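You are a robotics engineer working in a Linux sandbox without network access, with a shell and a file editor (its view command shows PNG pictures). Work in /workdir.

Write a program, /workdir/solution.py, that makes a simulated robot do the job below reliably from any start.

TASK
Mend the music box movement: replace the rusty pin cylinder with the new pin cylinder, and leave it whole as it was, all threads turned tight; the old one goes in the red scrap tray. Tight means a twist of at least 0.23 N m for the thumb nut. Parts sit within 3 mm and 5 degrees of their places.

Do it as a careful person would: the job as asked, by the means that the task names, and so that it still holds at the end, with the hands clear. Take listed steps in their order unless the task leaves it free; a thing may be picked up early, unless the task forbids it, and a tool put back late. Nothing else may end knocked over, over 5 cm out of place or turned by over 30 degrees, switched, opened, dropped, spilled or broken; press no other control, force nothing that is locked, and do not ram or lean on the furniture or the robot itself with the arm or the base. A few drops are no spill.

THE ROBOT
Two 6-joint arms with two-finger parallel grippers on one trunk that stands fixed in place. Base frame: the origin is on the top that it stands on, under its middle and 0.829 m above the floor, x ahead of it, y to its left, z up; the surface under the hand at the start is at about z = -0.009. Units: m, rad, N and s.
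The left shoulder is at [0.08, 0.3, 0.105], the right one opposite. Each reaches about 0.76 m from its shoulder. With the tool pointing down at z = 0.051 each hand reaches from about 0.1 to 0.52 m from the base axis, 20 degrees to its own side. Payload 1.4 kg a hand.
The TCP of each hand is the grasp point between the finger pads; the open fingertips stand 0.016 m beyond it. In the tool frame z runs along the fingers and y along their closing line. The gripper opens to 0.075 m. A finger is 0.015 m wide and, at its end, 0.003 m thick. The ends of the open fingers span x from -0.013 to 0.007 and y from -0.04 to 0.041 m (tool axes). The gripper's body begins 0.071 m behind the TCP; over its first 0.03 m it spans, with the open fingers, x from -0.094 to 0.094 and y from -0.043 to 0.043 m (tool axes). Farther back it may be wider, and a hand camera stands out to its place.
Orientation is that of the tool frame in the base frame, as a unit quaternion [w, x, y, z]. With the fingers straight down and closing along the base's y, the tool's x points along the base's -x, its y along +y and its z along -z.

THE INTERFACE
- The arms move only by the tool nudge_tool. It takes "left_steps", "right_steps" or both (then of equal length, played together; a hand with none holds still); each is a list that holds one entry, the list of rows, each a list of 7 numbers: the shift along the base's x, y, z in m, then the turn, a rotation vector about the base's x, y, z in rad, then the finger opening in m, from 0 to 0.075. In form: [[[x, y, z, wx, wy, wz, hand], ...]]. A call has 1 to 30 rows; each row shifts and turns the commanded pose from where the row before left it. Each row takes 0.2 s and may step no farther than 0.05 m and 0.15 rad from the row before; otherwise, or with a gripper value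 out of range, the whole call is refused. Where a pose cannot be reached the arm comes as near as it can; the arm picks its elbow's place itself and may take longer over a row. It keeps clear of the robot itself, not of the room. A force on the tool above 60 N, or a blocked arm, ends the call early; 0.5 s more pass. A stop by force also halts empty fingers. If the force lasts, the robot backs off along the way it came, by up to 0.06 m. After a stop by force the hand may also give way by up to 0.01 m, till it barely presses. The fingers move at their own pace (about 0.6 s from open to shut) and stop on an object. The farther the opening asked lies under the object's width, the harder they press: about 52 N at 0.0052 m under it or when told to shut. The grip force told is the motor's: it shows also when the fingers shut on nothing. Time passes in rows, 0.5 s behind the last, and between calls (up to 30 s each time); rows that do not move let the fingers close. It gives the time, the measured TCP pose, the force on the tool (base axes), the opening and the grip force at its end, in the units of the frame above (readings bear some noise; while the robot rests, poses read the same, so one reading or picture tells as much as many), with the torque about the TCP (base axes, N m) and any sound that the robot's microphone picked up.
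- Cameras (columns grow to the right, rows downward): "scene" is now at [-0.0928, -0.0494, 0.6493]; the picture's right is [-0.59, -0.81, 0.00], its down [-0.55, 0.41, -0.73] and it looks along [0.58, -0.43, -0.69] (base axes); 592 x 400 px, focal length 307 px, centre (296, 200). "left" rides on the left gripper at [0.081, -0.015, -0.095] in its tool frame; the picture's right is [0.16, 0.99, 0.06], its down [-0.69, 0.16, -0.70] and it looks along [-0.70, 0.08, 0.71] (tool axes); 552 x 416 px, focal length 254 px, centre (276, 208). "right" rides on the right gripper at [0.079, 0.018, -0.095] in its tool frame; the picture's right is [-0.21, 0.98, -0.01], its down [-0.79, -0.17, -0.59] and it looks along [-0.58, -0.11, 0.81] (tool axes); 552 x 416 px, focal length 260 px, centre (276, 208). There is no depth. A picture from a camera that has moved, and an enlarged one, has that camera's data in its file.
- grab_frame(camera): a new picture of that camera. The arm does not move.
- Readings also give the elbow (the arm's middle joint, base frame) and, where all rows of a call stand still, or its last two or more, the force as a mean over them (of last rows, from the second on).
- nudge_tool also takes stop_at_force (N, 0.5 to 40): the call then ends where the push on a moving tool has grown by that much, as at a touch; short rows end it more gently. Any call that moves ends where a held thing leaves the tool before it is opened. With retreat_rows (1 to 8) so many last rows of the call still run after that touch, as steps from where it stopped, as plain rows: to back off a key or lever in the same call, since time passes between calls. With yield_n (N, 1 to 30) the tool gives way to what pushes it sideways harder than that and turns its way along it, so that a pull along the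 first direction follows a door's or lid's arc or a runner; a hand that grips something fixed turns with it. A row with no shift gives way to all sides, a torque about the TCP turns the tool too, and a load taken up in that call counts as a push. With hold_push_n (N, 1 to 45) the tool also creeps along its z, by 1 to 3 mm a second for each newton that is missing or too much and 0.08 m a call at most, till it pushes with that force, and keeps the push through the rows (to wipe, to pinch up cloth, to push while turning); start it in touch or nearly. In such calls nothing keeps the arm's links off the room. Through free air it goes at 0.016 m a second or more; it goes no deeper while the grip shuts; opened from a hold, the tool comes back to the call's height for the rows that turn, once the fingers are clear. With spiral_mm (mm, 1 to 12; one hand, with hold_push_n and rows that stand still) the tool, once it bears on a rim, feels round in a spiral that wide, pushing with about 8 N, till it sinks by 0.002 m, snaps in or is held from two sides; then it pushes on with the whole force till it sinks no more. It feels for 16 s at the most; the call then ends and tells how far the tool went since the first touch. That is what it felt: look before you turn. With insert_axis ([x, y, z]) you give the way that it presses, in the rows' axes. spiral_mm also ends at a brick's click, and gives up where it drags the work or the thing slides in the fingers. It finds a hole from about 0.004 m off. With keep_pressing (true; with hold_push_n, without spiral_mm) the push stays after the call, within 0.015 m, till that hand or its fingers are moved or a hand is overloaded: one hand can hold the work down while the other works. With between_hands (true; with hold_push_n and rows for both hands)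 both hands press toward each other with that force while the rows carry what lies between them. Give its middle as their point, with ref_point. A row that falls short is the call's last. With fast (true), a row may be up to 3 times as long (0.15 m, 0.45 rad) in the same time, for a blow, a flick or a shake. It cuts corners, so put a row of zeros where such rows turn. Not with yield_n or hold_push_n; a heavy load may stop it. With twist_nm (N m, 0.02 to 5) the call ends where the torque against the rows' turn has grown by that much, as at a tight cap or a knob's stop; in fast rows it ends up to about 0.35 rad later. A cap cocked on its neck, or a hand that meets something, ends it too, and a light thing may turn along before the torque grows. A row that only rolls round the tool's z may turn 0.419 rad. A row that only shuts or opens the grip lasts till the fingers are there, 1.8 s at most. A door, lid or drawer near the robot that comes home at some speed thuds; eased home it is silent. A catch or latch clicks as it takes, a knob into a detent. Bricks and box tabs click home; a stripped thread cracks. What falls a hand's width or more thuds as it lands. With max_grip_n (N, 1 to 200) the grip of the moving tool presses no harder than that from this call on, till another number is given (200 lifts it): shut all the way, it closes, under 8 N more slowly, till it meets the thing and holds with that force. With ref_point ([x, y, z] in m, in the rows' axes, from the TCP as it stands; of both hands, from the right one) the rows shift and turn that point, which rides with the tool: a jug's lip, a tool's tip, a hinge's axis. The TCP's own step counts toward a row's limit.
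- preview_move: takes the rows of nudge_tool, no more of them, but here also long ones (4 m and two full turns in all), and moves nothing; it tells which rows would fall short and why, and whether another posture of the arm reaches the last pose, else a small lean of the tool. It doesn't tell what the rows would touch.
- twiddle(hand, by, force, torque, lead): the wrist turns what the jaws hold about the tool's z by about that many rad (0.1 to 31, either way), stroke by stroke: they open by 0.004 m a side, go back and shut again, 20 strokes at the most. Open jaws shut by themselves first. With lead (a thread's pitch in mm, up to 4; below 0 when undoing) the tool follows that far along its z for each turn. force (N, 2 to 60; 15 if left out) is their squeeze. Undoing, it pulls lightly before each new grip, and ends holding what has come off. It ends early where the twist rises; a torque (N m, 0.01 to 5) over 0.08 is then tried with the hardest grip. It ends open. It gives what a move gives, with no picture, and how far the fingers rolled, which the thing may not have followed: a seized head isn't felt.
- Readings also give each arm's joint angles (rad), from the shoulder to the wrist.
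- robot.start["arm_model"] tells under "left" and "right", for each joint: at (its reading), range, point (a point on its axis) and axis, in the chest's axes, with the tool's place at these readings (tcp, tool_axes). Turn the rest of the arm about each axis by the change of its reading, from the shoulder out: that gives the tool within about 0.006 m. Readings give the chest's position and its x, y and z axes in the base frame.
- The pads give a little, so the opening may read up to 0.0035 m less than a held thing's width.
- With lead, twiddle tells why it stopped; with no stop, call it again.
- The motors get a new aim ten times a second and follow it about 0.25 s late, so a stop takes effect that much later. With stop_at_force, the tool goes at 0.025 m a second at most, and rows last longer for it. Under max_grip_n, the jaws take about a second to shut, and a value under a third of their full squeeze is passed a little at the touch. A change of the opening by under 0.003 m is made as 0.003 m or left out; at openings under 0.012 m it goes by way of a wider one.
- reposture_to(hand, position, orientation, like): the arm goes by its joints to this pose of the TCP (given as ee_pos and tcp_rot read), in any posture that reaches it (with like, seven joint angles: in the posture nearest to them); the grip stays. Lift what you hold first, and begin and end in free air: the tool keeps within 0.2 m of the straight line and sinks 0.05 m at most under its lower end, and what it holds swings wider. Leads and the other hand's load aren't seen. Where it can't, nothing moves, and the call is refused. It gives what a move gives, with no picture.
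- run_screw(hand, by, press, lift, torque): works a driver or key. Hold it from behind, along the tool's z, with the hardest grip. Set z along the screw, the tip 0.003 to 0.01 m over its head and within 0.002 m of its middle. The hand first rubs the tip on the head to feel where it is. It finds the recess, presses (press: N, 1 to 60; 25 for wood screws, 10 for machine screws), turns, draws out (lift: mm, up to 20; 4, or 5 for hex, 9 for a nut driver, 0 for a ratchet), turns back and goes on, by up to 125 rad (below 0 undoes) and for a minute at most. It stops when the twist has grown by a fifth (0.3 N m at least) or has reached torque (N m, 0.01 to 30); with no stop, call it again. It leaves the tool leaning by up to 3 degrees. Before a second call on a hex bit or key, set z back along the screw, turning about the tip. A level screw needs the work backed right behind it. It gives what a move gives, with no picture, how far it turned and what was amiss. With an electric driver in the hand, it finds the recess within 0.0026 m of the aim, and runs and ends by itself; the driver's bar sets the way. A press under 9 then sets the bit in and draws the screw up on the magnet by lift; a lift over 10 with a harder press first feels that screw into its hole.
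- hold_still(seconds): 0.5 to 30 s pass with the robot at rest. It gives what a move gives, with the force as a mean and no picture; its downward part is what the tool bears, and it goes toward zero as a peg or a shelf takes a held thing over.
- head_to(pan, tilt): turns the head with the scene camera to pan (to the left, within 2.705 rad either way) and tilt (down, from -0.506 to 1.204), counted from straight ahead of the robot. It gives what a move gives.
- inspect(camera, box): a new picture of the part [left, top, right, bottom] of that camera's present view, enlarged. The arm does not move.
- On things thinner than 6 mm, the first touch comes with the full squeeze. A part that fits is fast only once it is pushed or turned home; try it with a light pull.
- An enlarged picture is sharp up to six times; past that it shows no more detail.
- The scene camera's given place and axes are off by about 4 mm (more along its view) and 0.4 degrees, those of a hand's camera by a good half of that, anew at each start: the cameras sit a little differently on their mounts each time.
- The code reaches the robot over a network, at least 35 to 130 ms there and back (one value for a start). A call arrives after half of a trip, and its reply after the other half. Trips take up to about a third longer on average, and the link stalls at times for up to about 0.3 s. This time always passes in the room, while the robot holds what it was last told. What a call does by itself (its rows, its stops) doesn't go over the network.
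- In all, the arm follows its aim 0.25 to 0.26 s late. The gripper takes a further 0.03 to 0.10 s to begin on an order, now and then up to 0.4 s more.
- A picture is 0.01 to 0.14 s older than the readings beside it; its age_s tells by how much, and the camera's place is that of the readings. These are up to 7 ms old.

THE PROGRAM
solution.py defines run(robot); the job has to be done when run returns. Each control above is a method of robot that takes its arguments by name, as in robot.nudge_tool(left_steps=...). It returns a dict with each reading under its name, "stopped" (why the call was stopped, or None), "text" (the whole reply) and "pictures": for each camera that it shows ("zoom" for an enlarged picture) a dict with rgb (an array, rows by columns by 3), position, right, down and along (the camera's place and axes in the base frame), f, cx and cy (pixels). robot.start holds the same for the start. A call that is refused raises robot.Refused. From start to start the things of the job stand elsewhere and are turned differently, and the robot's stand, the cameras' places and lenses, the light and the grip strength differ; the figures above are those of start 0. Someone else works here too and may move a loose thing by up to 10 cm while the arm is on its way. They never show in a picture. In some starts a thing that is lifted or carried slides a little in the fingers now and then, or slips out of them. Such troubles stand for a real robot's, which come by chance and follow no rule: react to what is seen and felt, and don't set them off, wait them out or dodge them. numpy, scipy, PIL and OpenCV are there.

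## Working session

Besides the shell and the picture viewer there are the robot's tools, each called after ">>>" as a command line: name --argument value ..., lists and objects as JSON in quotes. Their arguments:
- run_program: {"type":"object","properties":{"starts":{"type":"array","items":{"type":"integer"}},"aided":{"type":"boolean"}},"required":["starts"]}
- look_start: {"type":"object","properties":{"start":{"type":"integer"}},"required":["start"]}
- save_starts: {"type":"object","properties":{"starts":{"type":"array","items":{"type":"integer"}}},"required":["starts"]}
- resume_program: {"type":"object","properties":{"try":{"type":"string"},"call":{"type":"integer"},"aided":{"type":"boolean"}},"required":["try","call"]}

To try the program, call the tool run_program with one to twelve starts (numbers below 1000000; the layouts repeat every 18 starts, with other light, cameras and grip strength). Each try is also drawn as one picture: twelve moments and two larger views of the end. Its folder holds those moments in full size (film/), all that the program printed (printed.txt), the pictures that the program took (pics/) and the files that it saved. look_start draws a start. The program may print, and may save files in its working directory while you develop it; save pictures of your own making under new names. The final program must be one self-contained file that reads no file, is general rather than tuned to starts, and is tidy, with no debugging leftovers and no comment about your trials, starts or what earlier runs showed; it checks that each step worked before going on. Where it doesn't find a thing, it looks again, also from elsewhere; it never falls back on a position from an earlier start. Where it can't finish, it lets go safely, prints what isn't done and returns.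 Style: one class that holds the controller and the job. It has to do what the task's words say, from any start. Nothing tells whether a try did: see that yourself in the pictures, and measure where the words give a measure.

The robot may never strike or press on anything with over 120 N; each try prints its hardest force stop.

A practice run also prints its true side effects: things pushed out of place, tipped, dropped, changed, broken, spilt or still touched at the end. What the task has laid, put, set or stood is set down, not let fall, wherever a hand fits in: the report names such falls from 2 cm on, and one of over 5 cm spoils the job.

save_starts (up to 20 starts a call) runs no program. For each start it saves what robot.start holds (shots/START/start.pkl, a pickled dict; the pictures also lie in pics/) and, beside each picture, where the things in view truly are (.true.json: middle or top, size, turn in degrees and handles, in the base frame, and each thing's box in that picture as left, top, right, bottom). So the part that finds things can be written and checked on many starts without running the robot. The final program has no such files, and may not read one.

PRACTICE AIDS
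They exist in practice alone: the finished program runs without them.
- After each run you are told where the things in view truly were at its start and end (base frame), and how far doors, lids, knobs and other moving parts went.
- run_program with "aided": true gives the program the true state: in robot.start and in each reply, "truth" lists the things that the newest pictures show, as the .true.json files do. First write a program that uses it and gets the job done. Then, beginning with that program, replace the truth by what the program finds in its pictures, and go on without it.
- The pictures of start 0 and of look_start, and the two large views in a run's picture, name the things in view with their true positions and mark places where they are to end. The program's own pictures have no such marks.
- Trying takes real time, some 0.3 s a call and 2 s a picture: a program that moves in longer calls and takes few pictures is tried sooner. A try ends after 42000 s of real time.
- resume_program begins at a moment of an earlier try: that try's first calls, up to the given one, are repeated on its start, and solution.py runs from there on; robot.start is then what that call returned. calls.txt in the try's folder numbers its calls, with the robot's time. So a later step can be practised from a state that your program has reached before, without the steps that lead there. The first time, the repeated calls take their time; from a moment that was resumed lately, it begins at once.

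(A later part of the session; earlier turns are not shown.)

```bash
cd /workdir && sed -n 1,250p src/d_job.py
```

```text
    def likely_places(self, name, view):
        """Where the view shows something like this part lying on the mat, in the tray or beside the board."""
        beside = lattice(0.14, 0.24, 0.01)
        beside = beside[np.any(np.abs(beside) > (0.11, 0.2, 1), 1)]
        grounds = [carry(self.frame("board"), points) for points in (lattice(0.08, 0.17), beside)]
        if "tray" in self.things:
            grounds[0] = grounds[0][clearance(grounds[0][:, None], [(self.tray, self.frame("tray"))]) > 0.005]
            grounds.append(carry(self.frame("tray"), lattice(0.03, 0.06)))
        middle = np.r_[self.frame("hand")[:2, 3], self.mat + PARTS[name].lying * self.scale]
        yaws = [0] if name in NUTS else np.arange(48) * np.pi / 24
        known = self.screens(name) + [(self.shape("board")[2:], self.frame("board"))]
        return standing_out(view, self.shape(name), middle, yaws, known, grounds)

    def find(self, name):
        """Looks for a part that is not where it was: at its seat, in the cradle, and wherever it may lie."""
        self.arm.opening = 0.07
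        for spot in self.lookouts(name):
            if length(between(spot, self.frame("movement"))[:2]) < 0.11 and self.sight():
                self.note(name, self.seat(name, PARTS[name].loose / 2), "movement")
                if self.measure(name, lean=0.03) > SEEN + 0.05:
                    return
            view, found = self.look(), [(0.0, None)]
            guesses = self.likely_places(name, view)
            if name in CYLINDERS:
                guesses.append(self.frame("board") @ pose(CRADLE * self.scale))
                guesses += [guess @ flat(0, np.pi) for guess in guesses]
            for guess in guesses:
                self.note(name, guess, "room")
                found.append((self.measure(name, view, shift=0.004, lean=0.03, yaw=0.1), self.frame(name)))
            support, frame = max(found, key=lambda pair: pair[0])
            if support > SEEN + 0.05:
                self.note(name, frame)
                if self.measure(name, lean=0.03):
                    return
        raise RuntimeError(f"the {name} is not in sight")

    def see(self, name, view=None, **leeway):
        if not self.measure(name, view, **leeway):
            raise LookupError(f"the {name} is not where it was")

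    def tell_ends(self, name):
        """Makes sure which end of a cylinder has the gear."""
        shape, frame = self.shape(name), self.frame(name)
        view = self.look(corners(shape, frame))
        fits = [fit([view], shape, frame @ flat(0, yaw), np.repeat([0.003, 0.03], 3), self.screens(name))
                for yaw in (0, np.pi)]
        self.log('ends', [round(f[1], 2) for f in fits])  # DEV
        if fits[1][1] > fits[0][1]:
            self.note(name, fits[1][0])
        return fits[1][1] <= fits[0][1]

    # ------------------------------------------------------------ planning

    def opening(self, name):
        return PARTS[name].width * self.scale + 0.014

    def grip(self, name, yaw, along=0.0, lean=0.0):
        """The hand's pose in a part's axes."""
        tips = PARTS[name].tips * self.scale + (0, along, 0)
        return pose(tips, hand_down(yaw) @ turn((0, -lean, 0))) @ pose(-TIP * UP)

    def best_arm(self, plan, name, *more):
        """Goes on with the arm for which a plan has the most merit, and gives that arm's plan."""
        present, merits = self.arm, {}
        for side, self.arm in self.arms.items():
            merits[side] = plan(name, *more)[0] * (1.5 if self.arm is present else 1)
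        self.arm = present
        self.log('merits', name, merits)  # DEV
        if max(merits.values()) <= 0:
            return None
        self.use(max(merits, key=merits.get))
        return plan(name, *more)[1]

    def plan_sweep(self, name):
        """The widest run of headings through which the hand can turn a nut on its stud: its width and its ends."""
        top = self.seat(name, PARTS[name].way_in[0] - 0.003) @ self.grip(name, 0)
        runs = groupby(self.bearing(top) + np.linspace(-2, 2, 21),
                       lambda yaw: self.reaches(pose(top[:3, 3], hand_down(yaw))))
        widest = max((list(run) for reached, run in runs if reached), key=len, default=[0])
        return widest[-1] - widest[0], (widest[0], widest[-1])

    def plan_grip(self, name, targets=()):
        """The grip with room for the hand from which it can bring a part to one of the targets: its merit, and it."""
        frame, bodies = self.level(name), self.obstacles(name)
        if name in CYLINDERS:
            grips = [self.grip(name, side * np.pi / 2, along, lean)
                     for lean in (0, 0.2) for along in (0, 0.008, -0.008, 0.016) for side in (1, -1)]
        else:
            handy, leans = (self.bearing(frame) - yaw_of(frame), [0]) if name in NUTS else (0, [0, 0.2])
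            grips = [self.grip(name, handy + yaw, 0, lean)
                     for yaw in sorted(np.arange(-4, 5) * 0.4, key=abs) for lean in leans]
        hand, best = skin(fingers(self.opening(name))), (0, None)
        for rank, grip in enumerate(grips):
            gap = clearance(carry(frame @ grip, hand), bodies)
            merit = np.clip(gap / 0.005, -1, 1) + 0.5 - 0.05 * rank
            if merit > best[0] and self.reaches(shifted(frame @ grip, PARTS[name].way_in[0] * UP)) and (
                    not targets or any(self.reaches(target @ grip) for target in targets)):
                best = merit, grip
        return best

    def plan_fitting(self, name):
        """Like plan_grip, for a part that is to go to its seat."""
        if name not in NUTS:
            return self.plan_grip(name, [self.seat(name, PARTS[name].way_in[0])])
        merit, grip = self.plan_grip(name)
        return merit * self.plan_sweep(name)[0], grip

    def clutter(self, view):
        """Points of the mat that the view shows covered by something unknown."""
        mat = carry(self.frame("board"), lattice(0.08, 0.17) * self.scale)
        pixels = project(view, mat)
        covered = within(view, pixels) & (pick(cv2.blur(np.float32(green(view["rgb"])), (17, 17)), pixels) < 0.03)
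        known = self.screens("board") + self.obstacles()
        return mat[covered & ~hidden(mat, view["camera"][:3, 3], known) & (clearance(mat[:, None], known) > 0.006)]

    def parking(self, name, grip, yaws, clutter):
        """The nearest place on the board's front with room for a part and the fingers."""
        board, bodies = self.frame("board"), self.obstacles(name, *self.held())
        if name in NUTS and self.holder("keeper") == "movement":
            bodies.append((self.shape("keeper"), self.parking("keeper", self.grip("keeper", 0), yaws, clutter)))
        spots = np.array([flat(carry(board, (x, y, PARTS[name].lying * self.scale)), yaw) for yaw in yaws
                          for x in np.arange(-0.1, 0.01, 0.004) for y in np.arange(-0.17, 0.18, 0.01)])
        own, hand = (np.array([carry(spot, points) for spot in spots]) for points in (
            skin(self.shape(name), 0.01), carry(grip, skin(fingers(self.opening(name), True), 0.015))))
        rim = corners(self.shape("board"), np.eye(4)).max(0)[:2] + 0.014 * (name == "keeper")
        gap = np.min([(rim - np.abs(carry(inverse(board), own)[..., :2])).min((1, 2)), clearance(own, bodies),
                      clearance(hand, bodies) + 0.003, KDTree(clutter).query(own)[0].min(1)], 0)
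        merit = np.minimum(gap, 0.014) - 0.02 * length(spots[:, :2, 3] - self.frame(name)[:2, 3])
        for index in np.argsort(-merit):
            if gap[index] > 0.002 and self.reaches(shifted(spots[index] @ grip, 0.03 * UP)):
                self.log('parking', name, (inverse(board) @ spots[index])[:2, 3] * 1000, 'gap %.1f' % (gap[index] * 1000), len(clutter))  # DEV
                return spots[index]
        raise RuntimeError(f"there is no room for the {name} on the board")

    # ------------------------------------------------------------ handling

    def close_in(self, name, grip, tolerance=1.5 * MM):
        """Centres the open fingers on a part. Gives what is left to correct."""
        for _ in range(4):
            self.see(name)
            goal = self.level(name) @ grip
            shift, spin = np.split(between(self.frame("hand"), goal), 2)
            if length(shift * [1, 1, 0.7]) < tolerance and abs(spin[2]) < 0.1:
                return np.r_[shift, 0, 0, 0]
            self.settle(goal)
        return REST

    def reach(self, name, grip):
        """Brings the open fingers round a part, looking at it on the way."""
        self.arm.opening = self.opening(name)
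        self.travel(shifted(self.level(name) @ grip, 0.03 * UP))
        if self.holder(name) == "movement":
            self.see(name, self.sight())
        else:
            self.see(name, shift=0.004, lean=0.02, yaw=0.05)
        over = shifted(self.level(name) @ grip, 0.022 * UP)
        if length(between(self.frame("hand"), over)[:2]) > 0.003:
            self.go(over)
        self.settle(self.level(name) @ grip)

    def lift(self, name):
        self.note(name, self.frame(name), "hand")
        self.glide(PARTS[name].way_in[0] - PARTS[name].loose + 0.002)

    def pick_up(self, name, grip):
        self.need(grip is not None, f"no hand can take the {name}")
        self.reach(name, grip)
        self.close_in(name, grip)
        self.play([0], max_grip_n=40)
        self.lift(name)
        self.see_held(name)

    def see_held(self, name):
        """Measures how a part sits in the fingers."""
        return self.measure(name, lean=0.03, yaw=0.03) or self.measure(name, shift=0.004, lean=0.15, yaw=0.15)

    def hand_for(self, name, target):
        """The hand's pose that brings the held part to the target. With a nut, the hand takes the target's heading."""
        if name in NUTS:
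            target = target @ flat(0, yaw_of(self.frame(name)) - yaw_of(self.frame("hand")))
        return target @ inverse(self.things[name][1])

    def ease(self):
        """A row that takes all push and twist off the hand."""
        return between(self.arm.aim, self.arm.read)

    def let_go(self, name, holder):
        self.note(name, self.frame(name), holder)
        self.play([self.ease(), self.opening(name)], fast=True)
        self.go(shifted(self.frame("aim"), 0.03 * UP), pace=0.012)

    def touch_down(self, depth):
        """Lowers the hand by that much at most, till something bears it."""
        for _ in range(int(depth / 0.004)):
            if self.ease()[2] > 0.0055:
                return
            self.play([rise(-0.004)])

    def set_down(self, name, target):
        self.travel(self.hand_for(name, shifted(target, 0.016 * UP)))
        self.see_held(name)
        self.go(*(self.hand_for(name, shifted(target, height * UP)) for height in (0.01, -0.006)), pace=0.004)
        self.touch_down(0.02)
        self.let_go(name, "room")
        self.see(name, shift=0.003, lean=0.03, yaw=0.05)

    def park(self, name):
        yaws = [yaw_of(self.frame("movement")), yaw_of(self.frame("board"))]
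        grip = self.hand_for(name, np.eye(4))
        if name in CYLINDERS:
            yaws = [self.bearing(self.frame("board")) + end for end in (0, np.pi)]
        self.travel(self.above(self.parking(name, grip, yaws, np.empty((0, 3))) @ grip))
        self.see_held(name)
        view = self.look()
        self.measure("board", view, shift=0.004)
        self.set_down(name, self.parking(name, grip, yaws, self.clutter(view)))

    def line_up(self, name, offset):
        """Holds a part at this offset from its seat."""
        for _ in range(5):
            self.sight()
            self.see_held(name)
            miss = self.misfit(name, self.seat(name) @ offset)
            self.log('LINE', miss[:3] * 1000, np.degrees(miss[3:]))  # DEV
            if length(miss * [1, 1, 0.2, 0.01, 0.01, 0.05]) < 0.85 * MM:
                return
            self.settle(self.hand_for(name, self.seat(name) @ offset))

    def down_to(self, name, height):
        """Looks whether all of the held part has come down to this height over its seat."""
        self.sight()
        self.see_held(name)
        ends = carry(inverse(self.seat(name)) @ self.frame(name), np.outer(SIDES, (0, PARTS[name].end, 0)))
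        self.log('SINK', ends[0] * 1000, ends[1] * 1000)  # DEV
        return ends[:, 2].max() < max(height + 2 * MM, PARTS[name].loose) + 2.8 * MM

    def sinks(self, name, feeling):
        """Lowers a part into its seat, maybe feeling round for it. Tells whether it went in; if not, raises it again."""
        way_in = PARTS[name].way_in
        for upper, lower in zip(way_in, way_in[1:]):
            self.glide(lower - upper)
            down = self.down_to(name, lower)
            if feeling and not down:
                self.play([REST] * 2, hold_push_n=6, spiral_mm=4, insert_axis=[0, 0, -1])
                down = self.down_to(name, lower)
            if not down:
                self.glide(self.ease()[2] + way_in[0] - self.height(name))
                return False
        return True
```

```bash
cd /workdir && sed -n 250,470p src/d_job.py; cat src/z_dev.py exp.py; cat lg lgs; ls runs tools
```

```text
        return True

    def insert(self, name, yaw=0.0):
        over = PARTS[name].way_in[0]
        self.travel(self.hand_for(name, self.seat(name) @ flat((0, 0, over + 0.012), yaw)))
        for attempt, (x, y) in enumerate(((0, 0), (0, 0), (1, 0), (-1, 0), (0, 1), (0, -1))):
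            self.line_up(name, flat((x * MM, y * MM, over), yaw))
            if self.sinks(name, name in NUTS or attempt > 1):
                return
        raise RuntimeError(f"the {name} does not go into its seat")

    def sits(self, name, view=None):
        """Looks whether a part is in its seat."""
        if not self.measure(name, view or self.sight(), lean=0.03):
            return False
        shift, lean = np.split(self.misfit(name, self.seat(name)), 2)
        self.log('SITS', shift * 1000, np.degrees(lean))  # DEV
        return length(shift) < 2.5 * MM and length(lean) < 0.07

    # ------------------------------------------------------------ the threads

    def rolls(self, angle, step=0.41):
        count = int(np.ceil(abs(angle) / step))
        return [np.r_[0, 0, 0, -self.arm.aim[:3, 2] * angle / count]] * count

    def sweep(self, name):
        return self.need(self.best_arm(self.plan_sweep, name), f"no hand can turn the {name}")

    def nut_grip(self, name, heading):
        return self.grip(name, heading - yaw_of(self.frame(name)))

    def stroke(self, name, start, end, step=0.41, **options):
        """Turns a nut from one heading of the hand to another, and comes back open.

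        Gives the twist at the end, or None if it was stopped.
        """
        miss = self.close_in(name, self.nut_grip(name, start), 2 * MM) if self.arm.opening else rise(0.002)
        rows = [0, rise(-0.005), *self.rolls(end - start, step), rise(0.005 + (end - start) * PITCH) + 0.7 * miss]
        if self.play(rows, max_grip_n=40, **options):
            self.play([self.opening(name)])
            return None
        twist = self.reading("moment")[2]
        self.play([self.opening(name), *self.rolls(start - end)])
        return twist

    def bear_down(self, name, heading):
        """Grips a nut hard and presses the movement onto the mat, so that it does not turn along."""
        self.close_in(name, self.nut_grip(name, heading), 1.2 * MM)
        self.play([0, *[rise(-0.006)] * 3], max_grip_n=200)

    def undo(self, name):
        """Unscrews a nut and lifts it off its stud."""
        first, last = self.sweep(name)
        for _ in range(4):
            self.reach(name, self.nut_grip(name, first))
            angle = max(PARTS[name].loose - max(self.height(name) - 0.6 * MM, 0), 0) / PITCH + 2
            if self.height(name) < 1.5 * MM:
                self.bear_down(name, first)
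                self.play(self.rolls(0.8, 0.1))
                self.play([rise(0.018), self.opening(name), *self.rolls(-0.8)])
            for _ in range(int(np.ceil(angle / (last - first)))):
                self.stroke(name, first, last)
            self.close_in(name, self.nut_grip(name, first))
            if self.height(name) > PARTS[name].loose - 1.5 * MM:
                self.play([0, rise(-0.003), *self.rolls((last - first) / 2), rise(0.003)], max_grip_n=40)
                self.lift(name)
                self.sight(lean=0.03)
                self.see_held(name)
                if self.height(name) > PARTS[name].loose + 0.004:
                    return
                self.touch_down(0.025)
                self.let_go(name, "movement")
        raise RuntimeError(f"the {name} does not come off")

    def run_down(self, name, first, last):
        """Screws a nut down till it bears or binds. Gives the twist that turning it freely took."""
        left, twists, stops = min(self.height(name), PARTS[name].loose) / PITCH, [0.08], 0
        while left > -6 * np.pi and stops < 2:
            left -= last - first
            twist = self.stroke(name, last, first, 0.41 if left > 3 else 0.16, twist_nm=0.15)
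            if twist is not None:
                twists.append(twist)
                continue
            stops += 1
            self.settle(self.level(name) @ self.nut_grip(name, min(last, (first + last) / 2 + 0.5)))
            self.see(name, self.sight())
            if self.height(name) < 1.5 * MM:
                break
        return np.median(twists)

    def tighten(self, name, first, last, idle):
        """Turns a nut on in small steps till it takes the wanted twist."""
        heading = min(last, (first + last) / 2 + 0.5)
        for _ in range(4):
            self.bear_down(name, heading)
            for _ in range(14):
                self.play([self.rolls(-0.07)[0] + rise(-0.0012)])
                twist = self.reading("moment")[2] - idle
                if twist > TWIST:
                    break
            self.play([self.ease(), self.opening(name)], fast=True)
            if twist > TWIST:
                return
        raise RuntimeError(f"the {name} does not get tight")

    # ------------------------------------------------------------ the steps

    def take_off(self, name):
        if name in NUTS and self.holder(name) == "movement":
            self.undo(name)
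        else:
            self.pick_up(name, self.best_arm(self.plan_grip, name))
        self.park(name)

    def in_tray(self, name):
        return [self.frame("tray") @ flat((0, 0, PARTS[name].lying + 0.004), end) for end in (0, np.pi)]

    def scrap(self, name):
        if "tray" not in self.things:
            self.find_tray()
        self.pick_up(name, self.best_arm(self.plan_grip, name, self.in_tray(name)))
        self.find_tray()
        places = [place for place in self.in_tray(name) if self.reaches(self.hand_for(name, place))]
        self.set_down(name, self.need(places, "the scrap tray is out of reach")[0])
        self.find_tray()
        if clearance(self.frame(name)[None, :3, 3] - 0.008 * UP, [(self.tray, self.frame("tray"))]) > 0:
            raise LookupError(f"the {name} is not in the tray")

    def fetch(self, name):
        """Picks a part up in a grip that serves at its seat. A cylinder may have to be turned round first."""
        if name in CYLINDERS:
            self.arm.opening = 0.07
            self.hover(self.frame(name))
            self.see(name, shift=0.004, lean=0.02, yaw=0.05)
            self.tell_ends(name)
        grip = self.best_arm(self.plan_fitting, name)
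        if grip is None:
            self.take_off(name)
            grip = self.best_arm(self.plan_fitting, name)
        self.pick_up(name, grip)

    def put_in(self, name):
        if self.holder(name) == "movement" and self.sits(name):
            return
        self.fetch(name)
        self.insert(name)
        self.let_go(name, "movement")
        if not self.sits(name):
            raise LookupError(f"the {name} does not sit right")

    def screw_on(self, name):
        if self.holder(name) == "movement":
            self.reach(name, self.nut_grip(name, self.sweep(name)[1]))
        else:
            self.fetch(name)
        for _ in range(3):
            first, last = self.plan_sweep(name)[1]
            if self.held():
                self.insert(name, last - yaw_of(self.frame("movement")))
                self.note(name, self.level(name), "movement")
            idle = self.run_down(name, first, last)
            if self.height(name) < 1.5 * MM:
                return self.tighten(name, first, last, idle)
            self.undo(name)
        raise RuntimeError(f"the {name} does not run down its thread")

    def inspect_work(self, name):
        self.arm.opening = 0.07
        self.hover(self.frame(name))
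        view = self.need(self.sight(), "the movement is not in sight")
        for piece in ("new cylinder", "keeper", *NUTS):
            self.need(self.sits(piece, view), f"the {piece} does not seem to sit right")

    def carry_out(self, step, name):
        """Does a step. Where its part gets away, finds that and begins the step anew."""
        for _ in range(5):
            try:
                return step(name)
            except LookupError as trouble:
                print(f"Looking again: {trouble}.")
                self.log('TROUBLE', traceback.format_exc(limit=-3))  # DEV
                self.find(name)
        raise RuntimeError(f"the {name} keeps getting away")

    def withdraw(self):
        """Sets down what is still held and takes the hand clear."""
        with suppress(RuntimeError, LookupError, self.robot.Refused):
            for name in self.held():
                self.park(name)
        with suppress(LookupError):
            for name in self.held():
                self.touch_down(0.15)
                self.let_go(name, "room")
        self.play([self.ease(), max(self.arm.opening, 0.04)], fast=True)
        self.travel(self.arm.home)

    def work(self):
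        steps = [*((self.take_off, name) for name in (*NUTS, "keeper")), (self.scrap, "rusty cylinder"),
                 (self.put_in, "new cylinder"), (self.put_in, "keeper"),
                 *((self.screw_on, name) for name in reversed(NUTS)), (self.inspect_work, "movement")]
        steps = steps[self.done:self.until]  # DEV
        try:
            if not self.things:  # DEV
                self.survey()  # DEV1
                self.use("right")  # DEV1
            while steps:
                self.mark(*steps[0])  # DEV
                self.carry_out(*steps[0])
                del steps[0]
                self.done += 1  # DEV
            print("The new cylinder is in, the keeper is on, both nuts are tight and the rusty cylinder is in the tray.")
        except (RuntimeError, self.robot.Refused) as trouble:
            left = ", ".join(f"{step.__name__.replace('_', ' ')} the {name}" for step, name in steps)
            print(f"Stopped because {trouble}. Not done: {left}.")
            self.log('TROUBLE', traceback.format_exc(limit=-3))  # DEV
        if self.until is None:  # DEV
            self.withdraw()  # DEV1


# ================================================================ development harness
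import pickle, time, sys, traceback, copy
np.set_printoptions(precision=1, suppress=True, linewidth=200)


def light(v):
    return {k: x for k, x in v.items() if k not in ('tones', 'maps', 'rgb')}


class Spy:
    def __init__(self, robot, job):
        self._r, self._j, self.start, self.Refused = robot, job, robot.start, robot.Refused

    def __getattr__(self, name):
        def call(**kw):
            j = self._j
            j.finish()
            j.n += 1
            try:
                r = getattr(self._r, name)(**kw)
            except Exception as e:
                j.log('  #%d REFUSED' % j.n, name, e); raise
            new = r.get('truth') or []; j.truth = [t for t in j.truth or [] if t['name'] not in {u['name'] for u in new}] + new
            if name == 'grab_frame': j.pending = (make_view(r['pictures'][kw['camera']]), j.n)
            h = j.arm.side
            if h + '_ee_pos' in r:
                kw = dict(kw); kw.pop('fast', 0)
                if h + '_steps' in kw:
                    a = np.array(kw.pop(h + '_steps')[0]); s = a[:, :6].sum(0)
                    kw[h[0]] = '%s %s n%d op%.0f' % (np.round(s[:3] * 1000, 1), np.round(np.degrees(s[3:]), 1), len(a), a[-1, 6] * 1000)
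                extra = [l for l in r['text'].split('\n') if not l.startswith(('left_', 'right_', 'chest', 'head', 'time', 'stopped in', 'right joints', 'left joints'))]
                w, x, y, z = r[h + '_tcp_rot']; R = Rotation.from_quat([x, y, z, w]).as_matrix() @ hand_down(0).T
                j.log('  #%d' % j.n, name.replace('nudge_tool', ''), *['%s=%s' % (k[:5], round(v, 2) if isinstance(v, float) else v) for k, v in kw.items()], '-> t%d' % r['time'], np.array(r[h + '_ee_pos']) * 1000,
                      np.round(Rotation.from_matrix(R).as_euler('zyx', degrees=True)[::-1], 1), 'F', np.round(r[h + '_ft_force']).astype(int), 'Mz', r[h + '_moment'][2], 'op %.1f' % (r[h + '_opening'] * 1000), int(r[h + '_grip_force']),
                      (r['stopped'] or '').replace('; the commanded pose is now the measured one', '; RESET'), extra or '')
            return r
        return call


class Dev(Repair):
    done, until = 0, None

    def mark(self, step, name):
        self.tell(('cylinder', 'keeper', 'nut')); self.log('=====', self.done, step.__name__, name, 'after call', self.n)

    def __init__(self, robot, resume=None):
        self.f, self.sf, self.n, self.pending, self.truth = open('log.txt', 'w'), open('states.pkl', 'wb'), 0, None, robot.start.get('truth')
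        if resume:
            self.robot = Spy(robot, self)
            with open('../%s/states.pkl' % resume[0], 'rb') as f:
                while True:
                    n, st = pickle.load(f)
                    if n == resume[1]: break
            self.__dict__.update(st)
            self.take(self.robot.hold_still(seconds=0.5))
        else:
            super().__init__(Spy(robot, self))
            for a in self.arms.values(): a.lens = light(a.lens)

    def log(self, *a):
        print(*a, file=self.f, flush=True)

    def look(self, *a, **k):
        v = super().look(*a, **k); self.pending = (v, self.n); print('#%d' % self.n, end=' ', file=self.f); return v

    def true(self, name):
        return sorted([t for t in self.truth if t['name'] == name and 'centre' in t], key=lambda t: t['centre'][1])

    def tell(self, keys=('cylinder', 'keeper', 'nut', 'movement', 'board')):
        if self.truth: self.log('TRUE', *['%s %s y%d t%s;' % (t['name'][:5], np.array(t['centre']) * 1000, t['yaw'], t['tilt']) for t in self.truth if 'centre' in t and any(k in t['name'] for k in keys)])

    def finish(self):
        if self.pending:
            v, n = self.pending; self.pending = None
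            at = {n: self.frame(n) for n in self.things} if 'movement' in self.things else {}
            pickle.dump({'view': {**light(v), 'rgb': v['rgb']}, 'at': at, 'read': self.arm.read, 'side': self.arm.side, 'mount': self.arm.mount, 'mat': self.mat, 'q': self.reading('joint angles'), 'scale': self.scale, 'tool': self.frame('hand'), 'opening': self.reading('opening'), 'truth': self.truth, 'tray': self.tray}, open('v%03d.pkl' % n, 'wb'))
        st = {k: v for k, v in self.__dict__.items() if k not in ('robot', 'f', 'sf', 'pending', 'reply')}; st['scene'] = light(self.scene)
        pickle.dump((self.n, st), self.sf); self.sf.flush()
def run(robot):
    j=Dev(robot)
    try:
        j.work(); j.tell()
        if j.done==9:
            name=NUTS[1]; a,b=j.sweep(name); h=max(a,(a+b)/2-.3); j.reach(name,j.nut_grip(name,h)); j.bear_down(name,h); M=[]
            for _ in range(12): j.play(j.rolls(0.025)); M.append(j.reading('moment')[2])
            j.log('LOOSEN',M); j.play([j.ease(),.038],fast=True); j.travel(j.arm.home)
    finally: j.finish()
#!/bin/bash
# lg run [sed range]
f=$(ls -d /workdir/runs/$1 2>/dev/null || ls -d /workdir/runs/$1* | head -1)
tr -s ' ' < $f/log.txt | tr -d ',' | sed 's/\[ /[/g; s/ \]/]/g; s/-0\.\([] ]\)/0\1/g; s/\.\([] ]\)/\1/g' | sed -n "${2:-1,\$}p"
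#!/bin/bash
# short log: lgs run from to (call numbers)
/workdir/lg $1 | awk -v a=$2 -v b=$3 'match($0,/^ ?#[0-9]+/){n=substr($0,RSTART,RLENGTH); gsub(/[ #]/,"",n); n+=0} n>=a && n<=b' | grep -vE "File|~~|raise|self\.|^$|TROUB|return|^settle|^merits" | sed 's/ -> t[0-9]*/ ->/; s/max_g=/g/; s/stopped in row//; s/(right hand): //; s/the torque grew by the amount asked/TWIST/; s/twist=0.15/tw/; s/ \[0 0 0\] S/ S/' | cut -c1-${4:-170}
runs:
003_start4
004_start4
005_start4
006_start4
007_start0
007_start11
007_start16
007_start7
008_start4
009_start4
010_start4
011_start4
012_start4
013_start4
014_start4
015_start4
016_start4
017_start4
018_start4
020_start19
021_start11
021_start13
021_start16
021_start3
022_start0
022_start11
022_start4
023_start4
024_start11
024_start13
024_start15
024_start16
024_start17
024_start19
024_start3
024_start6

tools:
lay.py
lib.py
mont.py
off.py
plan.py
shapefit.py
show.py
summ.py
```

```bash
cd /workdir && ls runs/024_start6 | grep -v '^v' ; cat tools/show.py tools/off.py; ./lgs 024_start6 251 303
```

```text
calls.txt
film
film.png
log.txt
pics
printed.txt
solution.py
states.pkl
import sys; sys.path.insert(0,'/workdir/tools')
from shapefit import *
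def lv(f):
    d=pickle.load(open(f,'rb')); v=d['view']; v['tones']=cv2.GaussianBlur(v['rgb'].astype(np.float32),(0,0),0.7)@TONES; v['d']=d; v['file']=f; return v
if __name__=='__main__':
    exec(open('/workdir/src/b_parts.py').read()); exec(open('/workdir/src/c_job.py').read())
    run=glob.glob('/workdir/runs/'+sys.argv[1]+('' if 'start' in sys.argv[1] else '*'))[0]; cols=int(sys.argv[2]); sc=float(sys.argv[3]); ims=[]
    for a in sys.argv[4:]:
        if ':' in a: r,a=a.split(':'); run=glob.glob('/workdir/runs/'+r)[0]
        raw=a.endswith('r'); v=lv('%s/v%03d.pkl'%(run,int(a.rstrip('r'))))
        im=draw(v,[] if raw else [(v['d']['tray'] if n=='tray' else scaled(SHAPES.get(n,NUT),v['d']['scale']),f) for n,f in v['d']['at'].items() if n!='tray']+[(fingers(v['d']['opening']),v['d']['tool'])],sc); cv2.putText(im,a,(4,16),0,.6,(0,255,255),2); ims.append(im)
    sheet(ims,cols,'/workdir/pics/a.png')
import sys,glob,pickle,json,time; sys.path.insert(0,'/workdir/tools')
from show import *
exec(''.join(open('/workdir/src/%s.py'%n).read() for n in ('b_parts','c_job','d_job')))
np.set_printoptions(precision=1,suppress=True,linewidth=200)
class Off(Repair):
    quiet=False
    def __init__(self,run,n):
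        run=glob.glob('/workdir/runs/'+run)[0]; self.v=lv('%s/v%03d.pkl'%(run,n))
        with open(run+'/states.pkl','rb') as f:
            while True:
                k,st=pickle.load(f)
                if k==n: break
        self.__dict__.update(st); self.reply={self.arm.side+'_opening':self.v['d']['opening'],'chest position':[0,0,.105]}
    def log(self,*a):
        if not self.quiet: print(*a)
    def look(self,*a,**k): return self.v
    def true(self,key): return [t for t in self.truth if key in t['name'] and 'centre' in t]
#251 movement [-0.1 -0.2 0.2] [0 -0.1 0] S0.73 hand [37.3 0.1 92]
keeper [0.1 -0.1 -1.4] [-0.1 0.1 0.1] S0.78 hand [28.9 0.3 48.3]
SITS [0.2 -0.1 0.1] [0.3 0.2 -0.1]
TRUE new p [342 -169 43] y-101 t60; beari [350 -171 56] y-101 t0; thumb [229 -150 8] y-88 t0; thumb [274 -333 8] y111 t0; rusty [218 -350 18] y80 t4;
===== 6 screw_on far side nut after call 251
 #252 r=[-134.4 17.4 -53.8] [-1.7 11.7 53.8] n9 op37 -> [230.3 -159.5 54.4] [0.8 1.8 42.8] F [1 2 2] Mz -0.06 op 37.0 0 
#253 far side [1 3.3 1] S0.00 hand [-4.7 6.3 42.8]
LookupError: the far side nut is not where it was
 #254 r=[2 3.1 68.3] [-0.2 -0.1 -0.2] n5 op70 -> [230.3 -156.8 117.9] [0.6 2.1 43.4] F [-2 -3 -1] Mz 0.01 op 70.1 0 
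#255 far side [-1.6 -0.6 0.2] [0 -0.1 0] S0.72 hand [37 -52.4 101.7]
far side [-1.4 0.3 -1] S0.23 hand [-38.8 -222.3 103.2]
far side [3 -0.2 1.6] [0 -0.1 0] S0.41 hand [-16.8 -151.8 100.5]
far side [-0.3 0.3 0.2] S0.03 hand [58.3 151.6 102.2]
#256 far side [0.3 -0.1 -0.7] [-0.2 0.1 0] S0.86 hand [36.9 -52.7 102.5]
 #257 r=[10.3 -64.9 -62.2] [-0.6 0.1 -16.1] n7 op37 -> [241 -217.3 60.2] [0.7 1.9 27.4] F [0 1 2] Mz -0.02 op 36.9 0 
#258 far side [2.5 0.5 -1.4] [0 0.2 0] S0.82 hand [2.9 -0.2 46.2]
 #259 r=[-0.1 1 -31.1] [0.6 0 0] n13 op37 -> [239.4 -218.4 24.6] [0.9 2.5 27.3] F [2 1 -1] Mz -0.04 op 36.9 0 
 #260 r=[-0.6 0 -1.6] [-0.2 -0.1 0] n12 op37 -> [238.5 -217.6 23.5] [0.9 2.2 27.1] F [1 0 -1] Mz 0.01 op 36.9 0 
#261 far side [0.2 0.6 0.1] S0.69 hand [-0.2 -0.4 10]
 #262 g40 r=[0 0 0] [0 0 0] n1 op0 -> [238.3 -217.4 23.6] [0.9 2.3 27.2] F [-2 0 0] Mz 0.01 op 21.9 38 
 #263 r=[0 0 13.3] [0 0 0] n9 op0 -> [238.6 -218 34.9] [0.8 2.2 27.3] F [0 0 -1] Mz 0.02 op 21.9 38 
#264 far side [-0.2 0.6 -0.3] [-0.1 0.3 0] S0.71 hand [-0.2 0 10]
 #265 r=[116.3 110.1 67.6] [5.7 -0.8 122.3] n12 op0 -> [356 -108.9 107] [0.8 2.9 149.1] F [2 2 2] Mz -0.04 op 21.9 37 
#266 movement [-3 -3.4 0.7] [0 0.2 0.2] S0.74 hand [23.2 60.5 105.9]
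#267 far side [-0.1 0.1 -0.2] [-0.1 -0.1 0] S0.78 hand [-0.4 0 10.3]
LINE [-0.3 -3 -18.3] [-0.5 0.6 0]
 #268 r=[1.1 -4.3 -15.6] [-0.5 0.3 0.2] n12 op0 -> [355.5 -112 87.1] [0.2 4.2 150.2] F [0 0 0] Mz -0.02 op 21.9 38 
#269 movement [0.5 -1.4 0] [-0.1 -0.1 -0.3] S0.73 hand [22.5 57.2 87.1]
#270 far side [0 0 0] [0.1 0 0] S0.80 hand [-0.4 0 10.3]
LINE [0.6 -1.1 1.1] [-0.1 -0.6 0]
 #271 r=[0.6 -1.3 0.6] [-0.1 -0.5 -0.5] n12 op0 -> [356.5 -113.3 86.8] [0.2 3.6 149.5] F [0 1 -1] Mz -0.01 op 21.9 37 
#272 movement [-0.2 0.2 0.2] S0.74 hand [21.4 56.9 86.9]
#273 far side [0 0 0] S0.79 hand [-0.4 0 10.3]
LINE [-0.4 -0.1 1.3] [-0.1 -0.2 0]
 #274 r=[0 0 -14.5] [0 0 0] n10 op0 -> [356.9 -111.8 81.3] [0.3 3 149.4] F [1 0 3] Mz 0.06 op 21.9 37 
#275 movement [-0.3 0.8 -0.3] [0 0.1 0.2] S0.74 hand [20.2 58.5 81.3]
#276 far side [0.1 0 0.1] [-0.1 0.1 0] S0.78 hand [-0.3 0 10.2]
SINK [1.4 0.7 10.7] [1.4 0.7 10.7]
 #277 hold_=6 spira=4 inser=[0 0 -1] r=[0 0 0] [0 0 0] n2 op0 -> [360.6 -116.2 77.2] [0.7 -0.2 149.1] F [-2 -3 8] Mz 0.02 op 21.9 37 ['the right tool went since the first
#278 movement [-0.8 1.7 -1.2] [0.2 0.3 0.1] S0.75 hand [10 58.6 77.2]
#279 far side [0.1 -0.1 0.2] [0.9 2 0] S0.75 hand [-0.1 0 10]
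SINK [7.7 -3.9 8.1] [7.7 -3.9 8.1]
 #280 g40 tw r=[0 0 0.8] [0.7 2.7 -229.2] n13 op0 -> [348.1 -104.2 78.2] [1.6 -2.8 -78.6] F [-2 -2 10] Mz 0.04 op 21.9 37 
 #281 r=[0 0 0] [-0.7 -2.7 229.2] n11 op37 -> [341.6 -130.3 55.6] [-3.6 6.3 147.3] F [3 1 0] Mz -0.02 op 36.9 0 
#282 far side [2.6 5.7 2.4] S0.14 hand [7.2 -22.8 -17]
LookupError: the far side nut is not where it was
 #283 r=[0.1 0.4 33.1] [-11.7 0.9 -115.1] n10 op70 -> [350.3 -109.5 91.5] [3.9 2.4 34.4] F [2 1 1] Mz 0.07 op 69.7 0 
#284 movement [10.7 3.8 1.5] [0 -0.1 0.2] S0.19 hand [34 -56.6 85.7]
movement [15.7 12.6 2.4] [0 -0.3 -7.3] S0.62 hand [25 -52 85.4]
#285 far side [-0.9 -1.6 -1.6] [0 -0.5 0] S0.11 hand [-23.4 -12.4 26.7]
#286 far side [-0.4 1 0] [0.1 0 0] S0.62 hand [-16 87.6 81.8]
far side [-0.2 1.6 -0.2] S0.10 hand [-43 -108.5 73.1]
far side [-0.7 0.1 -0.4] S0.13 hand [-150 8.1 83.2]
far side [-0.8 1.8 -0.2] S0.28 hand [-98.1 -56.2 77.8]
#287 far side [0 0.8 -2.3] [-3.5 1.4 0] S0.23 hand [-16.4 88.2 84.1]
 #288 r=[-101.5 -251.8 3.8] [-1.8 1.2 -48.4] n12 op70 -> [254.6 -361.2 95.1] [1.7 -1.3 -14.7] F [2 0 1] Mz -0.06 op 69.7 0 
#289 far side [-0.4 -0.2 -0.2] S0.19 hand [-187.1 -14.9 86.3]
far side [-1.9 -1.8 0.7] [0.1 0 0] S0.30 hand [16.7 -128.9 74.8]
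far side [2.5 -0.7 1.4] S0.39 hand [-73.5 -166.5 78.2]
far side [-0.3 -0.6 -0.3] S0.12 hand [-123.8 126.7 84.4]
 #290 r=[82.8 11.4 2.8] [1.7 -1.1 5.9] n5 op70 -> [330.8 -352.8 98.5] [3.7 -1.8 -9] F [-3 1 -1] Mz 0.02 op 69.7 0 
#291 far side [0.2 0.8 0.2] S0.32 hand [-71.6 37.5 87.8]
far side [-3.5 -1.1 0.9] S0.22 hand [96.8 -150.9 70.6]
far side [0.7 0.8 -0.2] S0.24 hand [-81.4 -159.8 80.8]
far side [-0.6 -0.6 -0.4] S0.12 hand [-69.1 80.3 89.8]
 #292 r=[-130 180.4 -1.4] [-0.4 -2.4 50.2] n10 op70 -> [205.2 -171.7 96.4] [6.1 0.5 41.6] F [1 -1 -1] Mz 0.08 op 69.7 0 
#293 far side [1.1 0.5 0.7] [-0.1 0 0] S0.58 hand [-156.8 38.5 95.9]
far side [0.1 -2.7 0.2] S0.39 hand [-52.4 -156.5 74.8]
far side [5.9 -1.9 4.2] S0.26 hand [23 -192.5 61.4]
far side [0.3 0.6 0.1] S0.20 hand [-28 -86.7 76.7]
#294 far side [-1.4 0.9 -1] [-1.9 1.6 0] S0.33 hand [-156.2 40 96.9]
 #295 r=[105.1 6.5 1.6] [-2.2 1.3 -11.8] n6 op70 -> [305.3 -165.3 97.8] [3.8 0.9 29.9] F [-4 0 -2] Mz 0.0 op 69.7 0 
#296 movement [0.3 -2 -2] [-0.2 0.1 0] S0.76 hand [-42.8 -25 97.2]
#297 far side [4.1 -1.9 3.5] [-0.1 0.2 0] S0.11 hand [-93.8 15 34.2]
#298 far side [-0.1 1.1 0.2] [0 -0.1 0] S0.61 hand [-70.1 116.3 92.2]
far side [-0.8 0.8 -0.5] S0.11 hand [-74.8 -119 83.6]
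far side [-1.1 -0.2 -0.6] S0.06 hand [-33.8 -168.2 79.5]
far side [-1.5 -0.3 -1.1] S0.33 hand [-152.2 -1.2 93.2]
#299 far side [0.4 -0.1 -1.2] [-1.7 1.3 0] S0.35 hand [-70.3 115.9 93.4]
 #300 r=[-44.5 -285.3 -3.6] [-1.2 2.7 -62.7] n12 op70 -> [265 -449.3 94.4] [0.7 -1.2 -33.1] F [-4 3 -2] Mz 0.03 op 69.7 0 
#301 far side [1.3 0.2 0.5] S0.37 hand [-139.5 1.6 86]
far side [-2.2 -1.6 -1.6] [0 -0.1 0] S0.20 hand [-46.5 177.9 83.1]
far side [2.4 0.9 0] S0.50 hand [-55.6 -86.4 82.8]
far side [-1.9 0.5 -0.1] [-0.1 0 0] S0.35 hand [33.3 -70 78.4]
 #302 r=[-41.7 243.2 0.6] [1.8 -3.1 62.2] n11 op70 -> [220.6 -209.1 92.2] [5.3 0.2 28.9] F [-2 -2 -1] Mz 0.02 op 69.7 0 
#303 far side [0.3 -1.4 0.6] S0.14 hand [-102 -186.8 72.4]
far side [4.7 -2.4 3.4] [-0.1 -0.1 0] S0.17 hand [-24.2 -151.1 65.6]
far side [0.3 0.9 0.1] S0.02 hand [49.8 -7.1 71.6]
far side [8 -5.2 1.7] [-0.1 0 0] S0.11 hand [62.2 -38.8 67.1]
LookupError: the far side nut is not where it was
During handling of the above exception another exception occurred:
Traceback (most recent call last):
RuntimeError: the far side nut is not in sight
```

```bash
cd /workdir && for r in runs/02[2-4]*; do echo == $r; ./lg $(basename $r) | grep -B7 -A3 "spira" | grep -E "SINK|LINE|spira" | sed 's/hold_=6 spira=4 inser=\[0 0 -1\] r=\[0 0 0\] \[0 0 0\] n2 op0//' | cut -c1-330; done
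```

```text
== runs/022_start0
== runs/022_start11
== runs/022_start4
== runs/023_start4
 #153 hold_=6 spira=4 r=[0 0 0] [0 0 0] n2 op0 -> t264 [374.4 -169.8 83.2] [5.3 -0.8 139.8] F [1 1 1] Mz -0.03 op 22.9 36 stopped in row 2 (right hand): it sank and bears again or is held from two sides; RESET ['the right tool went since the first touch: [0.0024 0.0008 -0.0062]']
== runs/024_start11
LINE [-0.3 0.2 -0.6] [-0.1 0.1 0]
SINK [2.3 -0.5 10.4] [2.3 -0.5 10.4]
 #265  -> t428 [382.1 -25.5 89.3] [2.2 -6 158.1] F [2 2 9] Mz 0.06 op 21.7 31 ['the right tool went since the first touch: [0.0007 0.0002 0.0002]']
SINK [3.1 -0.2 10.9] [3.1 -0.2 10.9]
LINE [-0.2 0.3 -0.1] [0 0 0]
SINK [1.7 1.1 10.3] [1.7 1.1 10.3]
 #292  -> t482 [382.3 -24.1 89.1] [1.7 -5.5 157] F [2 2 10] Mz -0.05 op 21.7 31 ['the right tool went since the first touch: [0.0009 0.0 0.0003]']
SINK [2.7 1.1 10.8] [2.7 1.1 10.8]
LINE [0.1 0.2 -0.1] [0 0.1 0]
SINK [2 0.5 10.4] [2 0.5 10.4]
 #319  -> t537 [382.8 -24 88.9] [1.4 -6 157.7] F [0 0 8] Mz 0.03 op 21.7 32 ['the right tool went since the first touch: [0.001 0.0 0.0002]']
SINK [2.8 0.5 10.9] [2.8 0.5 10.9]
== runs/024_start13
LINE [0.7 0 -0.5] [-0.2 0 0]
SINK [0.1 -1.2 10.6] [0.1 -1.2 10.6]
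 #360  -> t607 [310.9 -296.9 73.5] [0.1 -0.2 116.1] F [1 5 11] Mz -0.14 op 21.8 36 ['the right tool went since the first touch: [-0.0001 0.0014 -0.0052]']
SINK [0.6 0.5 6.6] [0.6 0.5 6.6]
== runs/024_start15
== runs/024_start16
== runs/024_start17
LINE [-0.6 -0.1 0.6] [-0.3 -0.6 0]
SINK [1.5 0.6 11.5] [1.5 0.6 11.5]
 #250  -> t407 [366.2 -94.8 85.5] [0.5 -1 147.8] F [1 1 7] Mz 0.06 op 22.5 35 ['the right tool went since the first touch: [0.0008 -0.0001 0.0002]']
SINK [2.4 0.3 12] [2.4 0.3 12]
== runs/024_start19
== runs/024_start3
== runs/024_start6
LINE [-0.4 -0.1 1.3] [-0.1 -0.2 0]
SINK [1.4 0.7 10.7] [1.4 0.7 10.7]
 #277  -> t435 [360.6 -116.2 77.2] [0.7 -0.2 149.1] F [-2 -3 8] Mz 0.02 op 21.9 37 ['the right tool went since the first touch: [0.0049 -0.0057 -0.0028]']
SINK [7.7 -3.9 8.1] [7.7 -3.9 8.1]
```

```bash
cd /workdir && for r in runs/02[2-4]*; do echo == $r; ./lg $(basename $r) | awk '/===== [67]/{on=1} on' | grep -E "SINK|LINE|=====|spira" | cut -c1-50 | awk '/LINE/{l=$0;next} /SINK/{print l, " | ", $1,$2,$3,$4; l="";next} /spira/{print "   spiral"}' ; done
```

```text
== runs/022_start0
LINE [-0.2 0.2 1.5] [0 0 0]  |  SINK [-0.2 0.1 -6]
LINE [-0.2 -0.1 0.2] [0.2 -0.1 0]  |  SINK [-0.4 -0.1 -6.3]
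== runs/022_start11
== runs/022_start4
LINE [-0.4 -0.1 0.3] [0 0 0]  |  SINK [-0.1 0.2 -5.5]
LINE [0.2 0.4 0.2] [0.3 0 0]  |  SINK [-1.6 -0.1 -12]
LINE [0 -0.4 -0.9] [-0.3 0.3 0]  |  SINK [-0.9 0.1 -12]
LINE [0.2 -0.1 -0.9] [-0.1 0.2 0]  |  SINK [-1.2 0.5 -11.9]
LINE [-0.4 0.1 0] [-0.2 0.1 0]  |  SINK [0.3 -1 -7.9]
LINE [-1.6 -0.9 -1.1] [-0.3 0.4 0]  |  SINK [-0.9 -2.2 -12]
LINE [-1.5 0.2 -0.3] [-0.2 0.3 0]  |  SINK [-1.4 0.9 -12]
== runs/023_start4
== runs/024_start11
LINE [-0.3 0.2 -0.6] [-0.1 0.1 0]  |  SINK [2.3 -0.5 10.4]
   spiral
  |  SINK [3.1 -0.2 10.9]
LINE [-0.2 0.3 -0.1] [0 0 0]  |  SINK [1.7 1.1 10.3]
   spiral
  |  SINK [2.7 1.1 10.8]
LINE [0.1 0.2 -0.1] [0 0.1 0]  |  SINK [2 0.5 10.4]
   spiral
  |  SINK [2.8 0.5 10.9]
LINE [0.2 0.3 1.7] [0.2 -0.1 0]  |  SINK [-0.2 0 5]
LINE [0.5 0.4 0.6] [0.1 -0.6 0]  |  SINK [0.4 0.5 7]
== runs/024_start13
LINE [-0.1 0.4 0.3] [0 0.1 0]  |  SINK [0.6 0.2 8.4]
LINE [0.7 0 -0.5] [-0.2 0 0]  |  SINK [0.1 -1.2 10.6]
   spiral
  |  SINK [0.6 0.5 6.6]
== runs/024_start15
LINE [0.7 0.1 -0.3] [0 -0.3 0]  |  SINK [0.4 -0.5 7]
LINE [0.2 -0.7 0.8] [-0.2 -0.4 0]  |  SINK [-0.2 -0.1 5.1]
== runs/024_start16
== runs/024_start17
LINE [-0.6 -0.1 0.6] [-0.3 -0.6 0]  |  SINK [1.5 0.6 11.5]
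   spiral
  |  SINK [2.4 0.3 12]
LINE [0.3 -0.4 0.3] [0 0 0]  |  SINK [-0.1 -0.1 5.9]
LINE [-0.5 0.1 -0.2] [-0.2 -0.1 0]  |  SINK [0.5 1.2 7.2]
== runs/024_start19
LINE [0.1 -0.2 -0.3] [0.1 -0.2 0]  |  SINK [0.2 0.3 5.9]
LINE [-0.5 -0.3 1.1] [0 0 0]  |  SINK [-0.3 0.4 6.3]
== runs/024_start3
LINE [-0.1 0.5 -0.4] [0 0 0]  |  SINK [0.4 -0.2 5.1]
LINE [-0.6 0 0.3] [0.4 -0.2 0]  |  SINK [-0.1 1 5.6]
== runs/024_start6
LINE [-0.4 -0.1 1.3] [-0.1 -0.2 0]  |  SINK [1.4 0.7 10.7]
   spiral
  |  SINK [7.7 -3.9 8.1]
```

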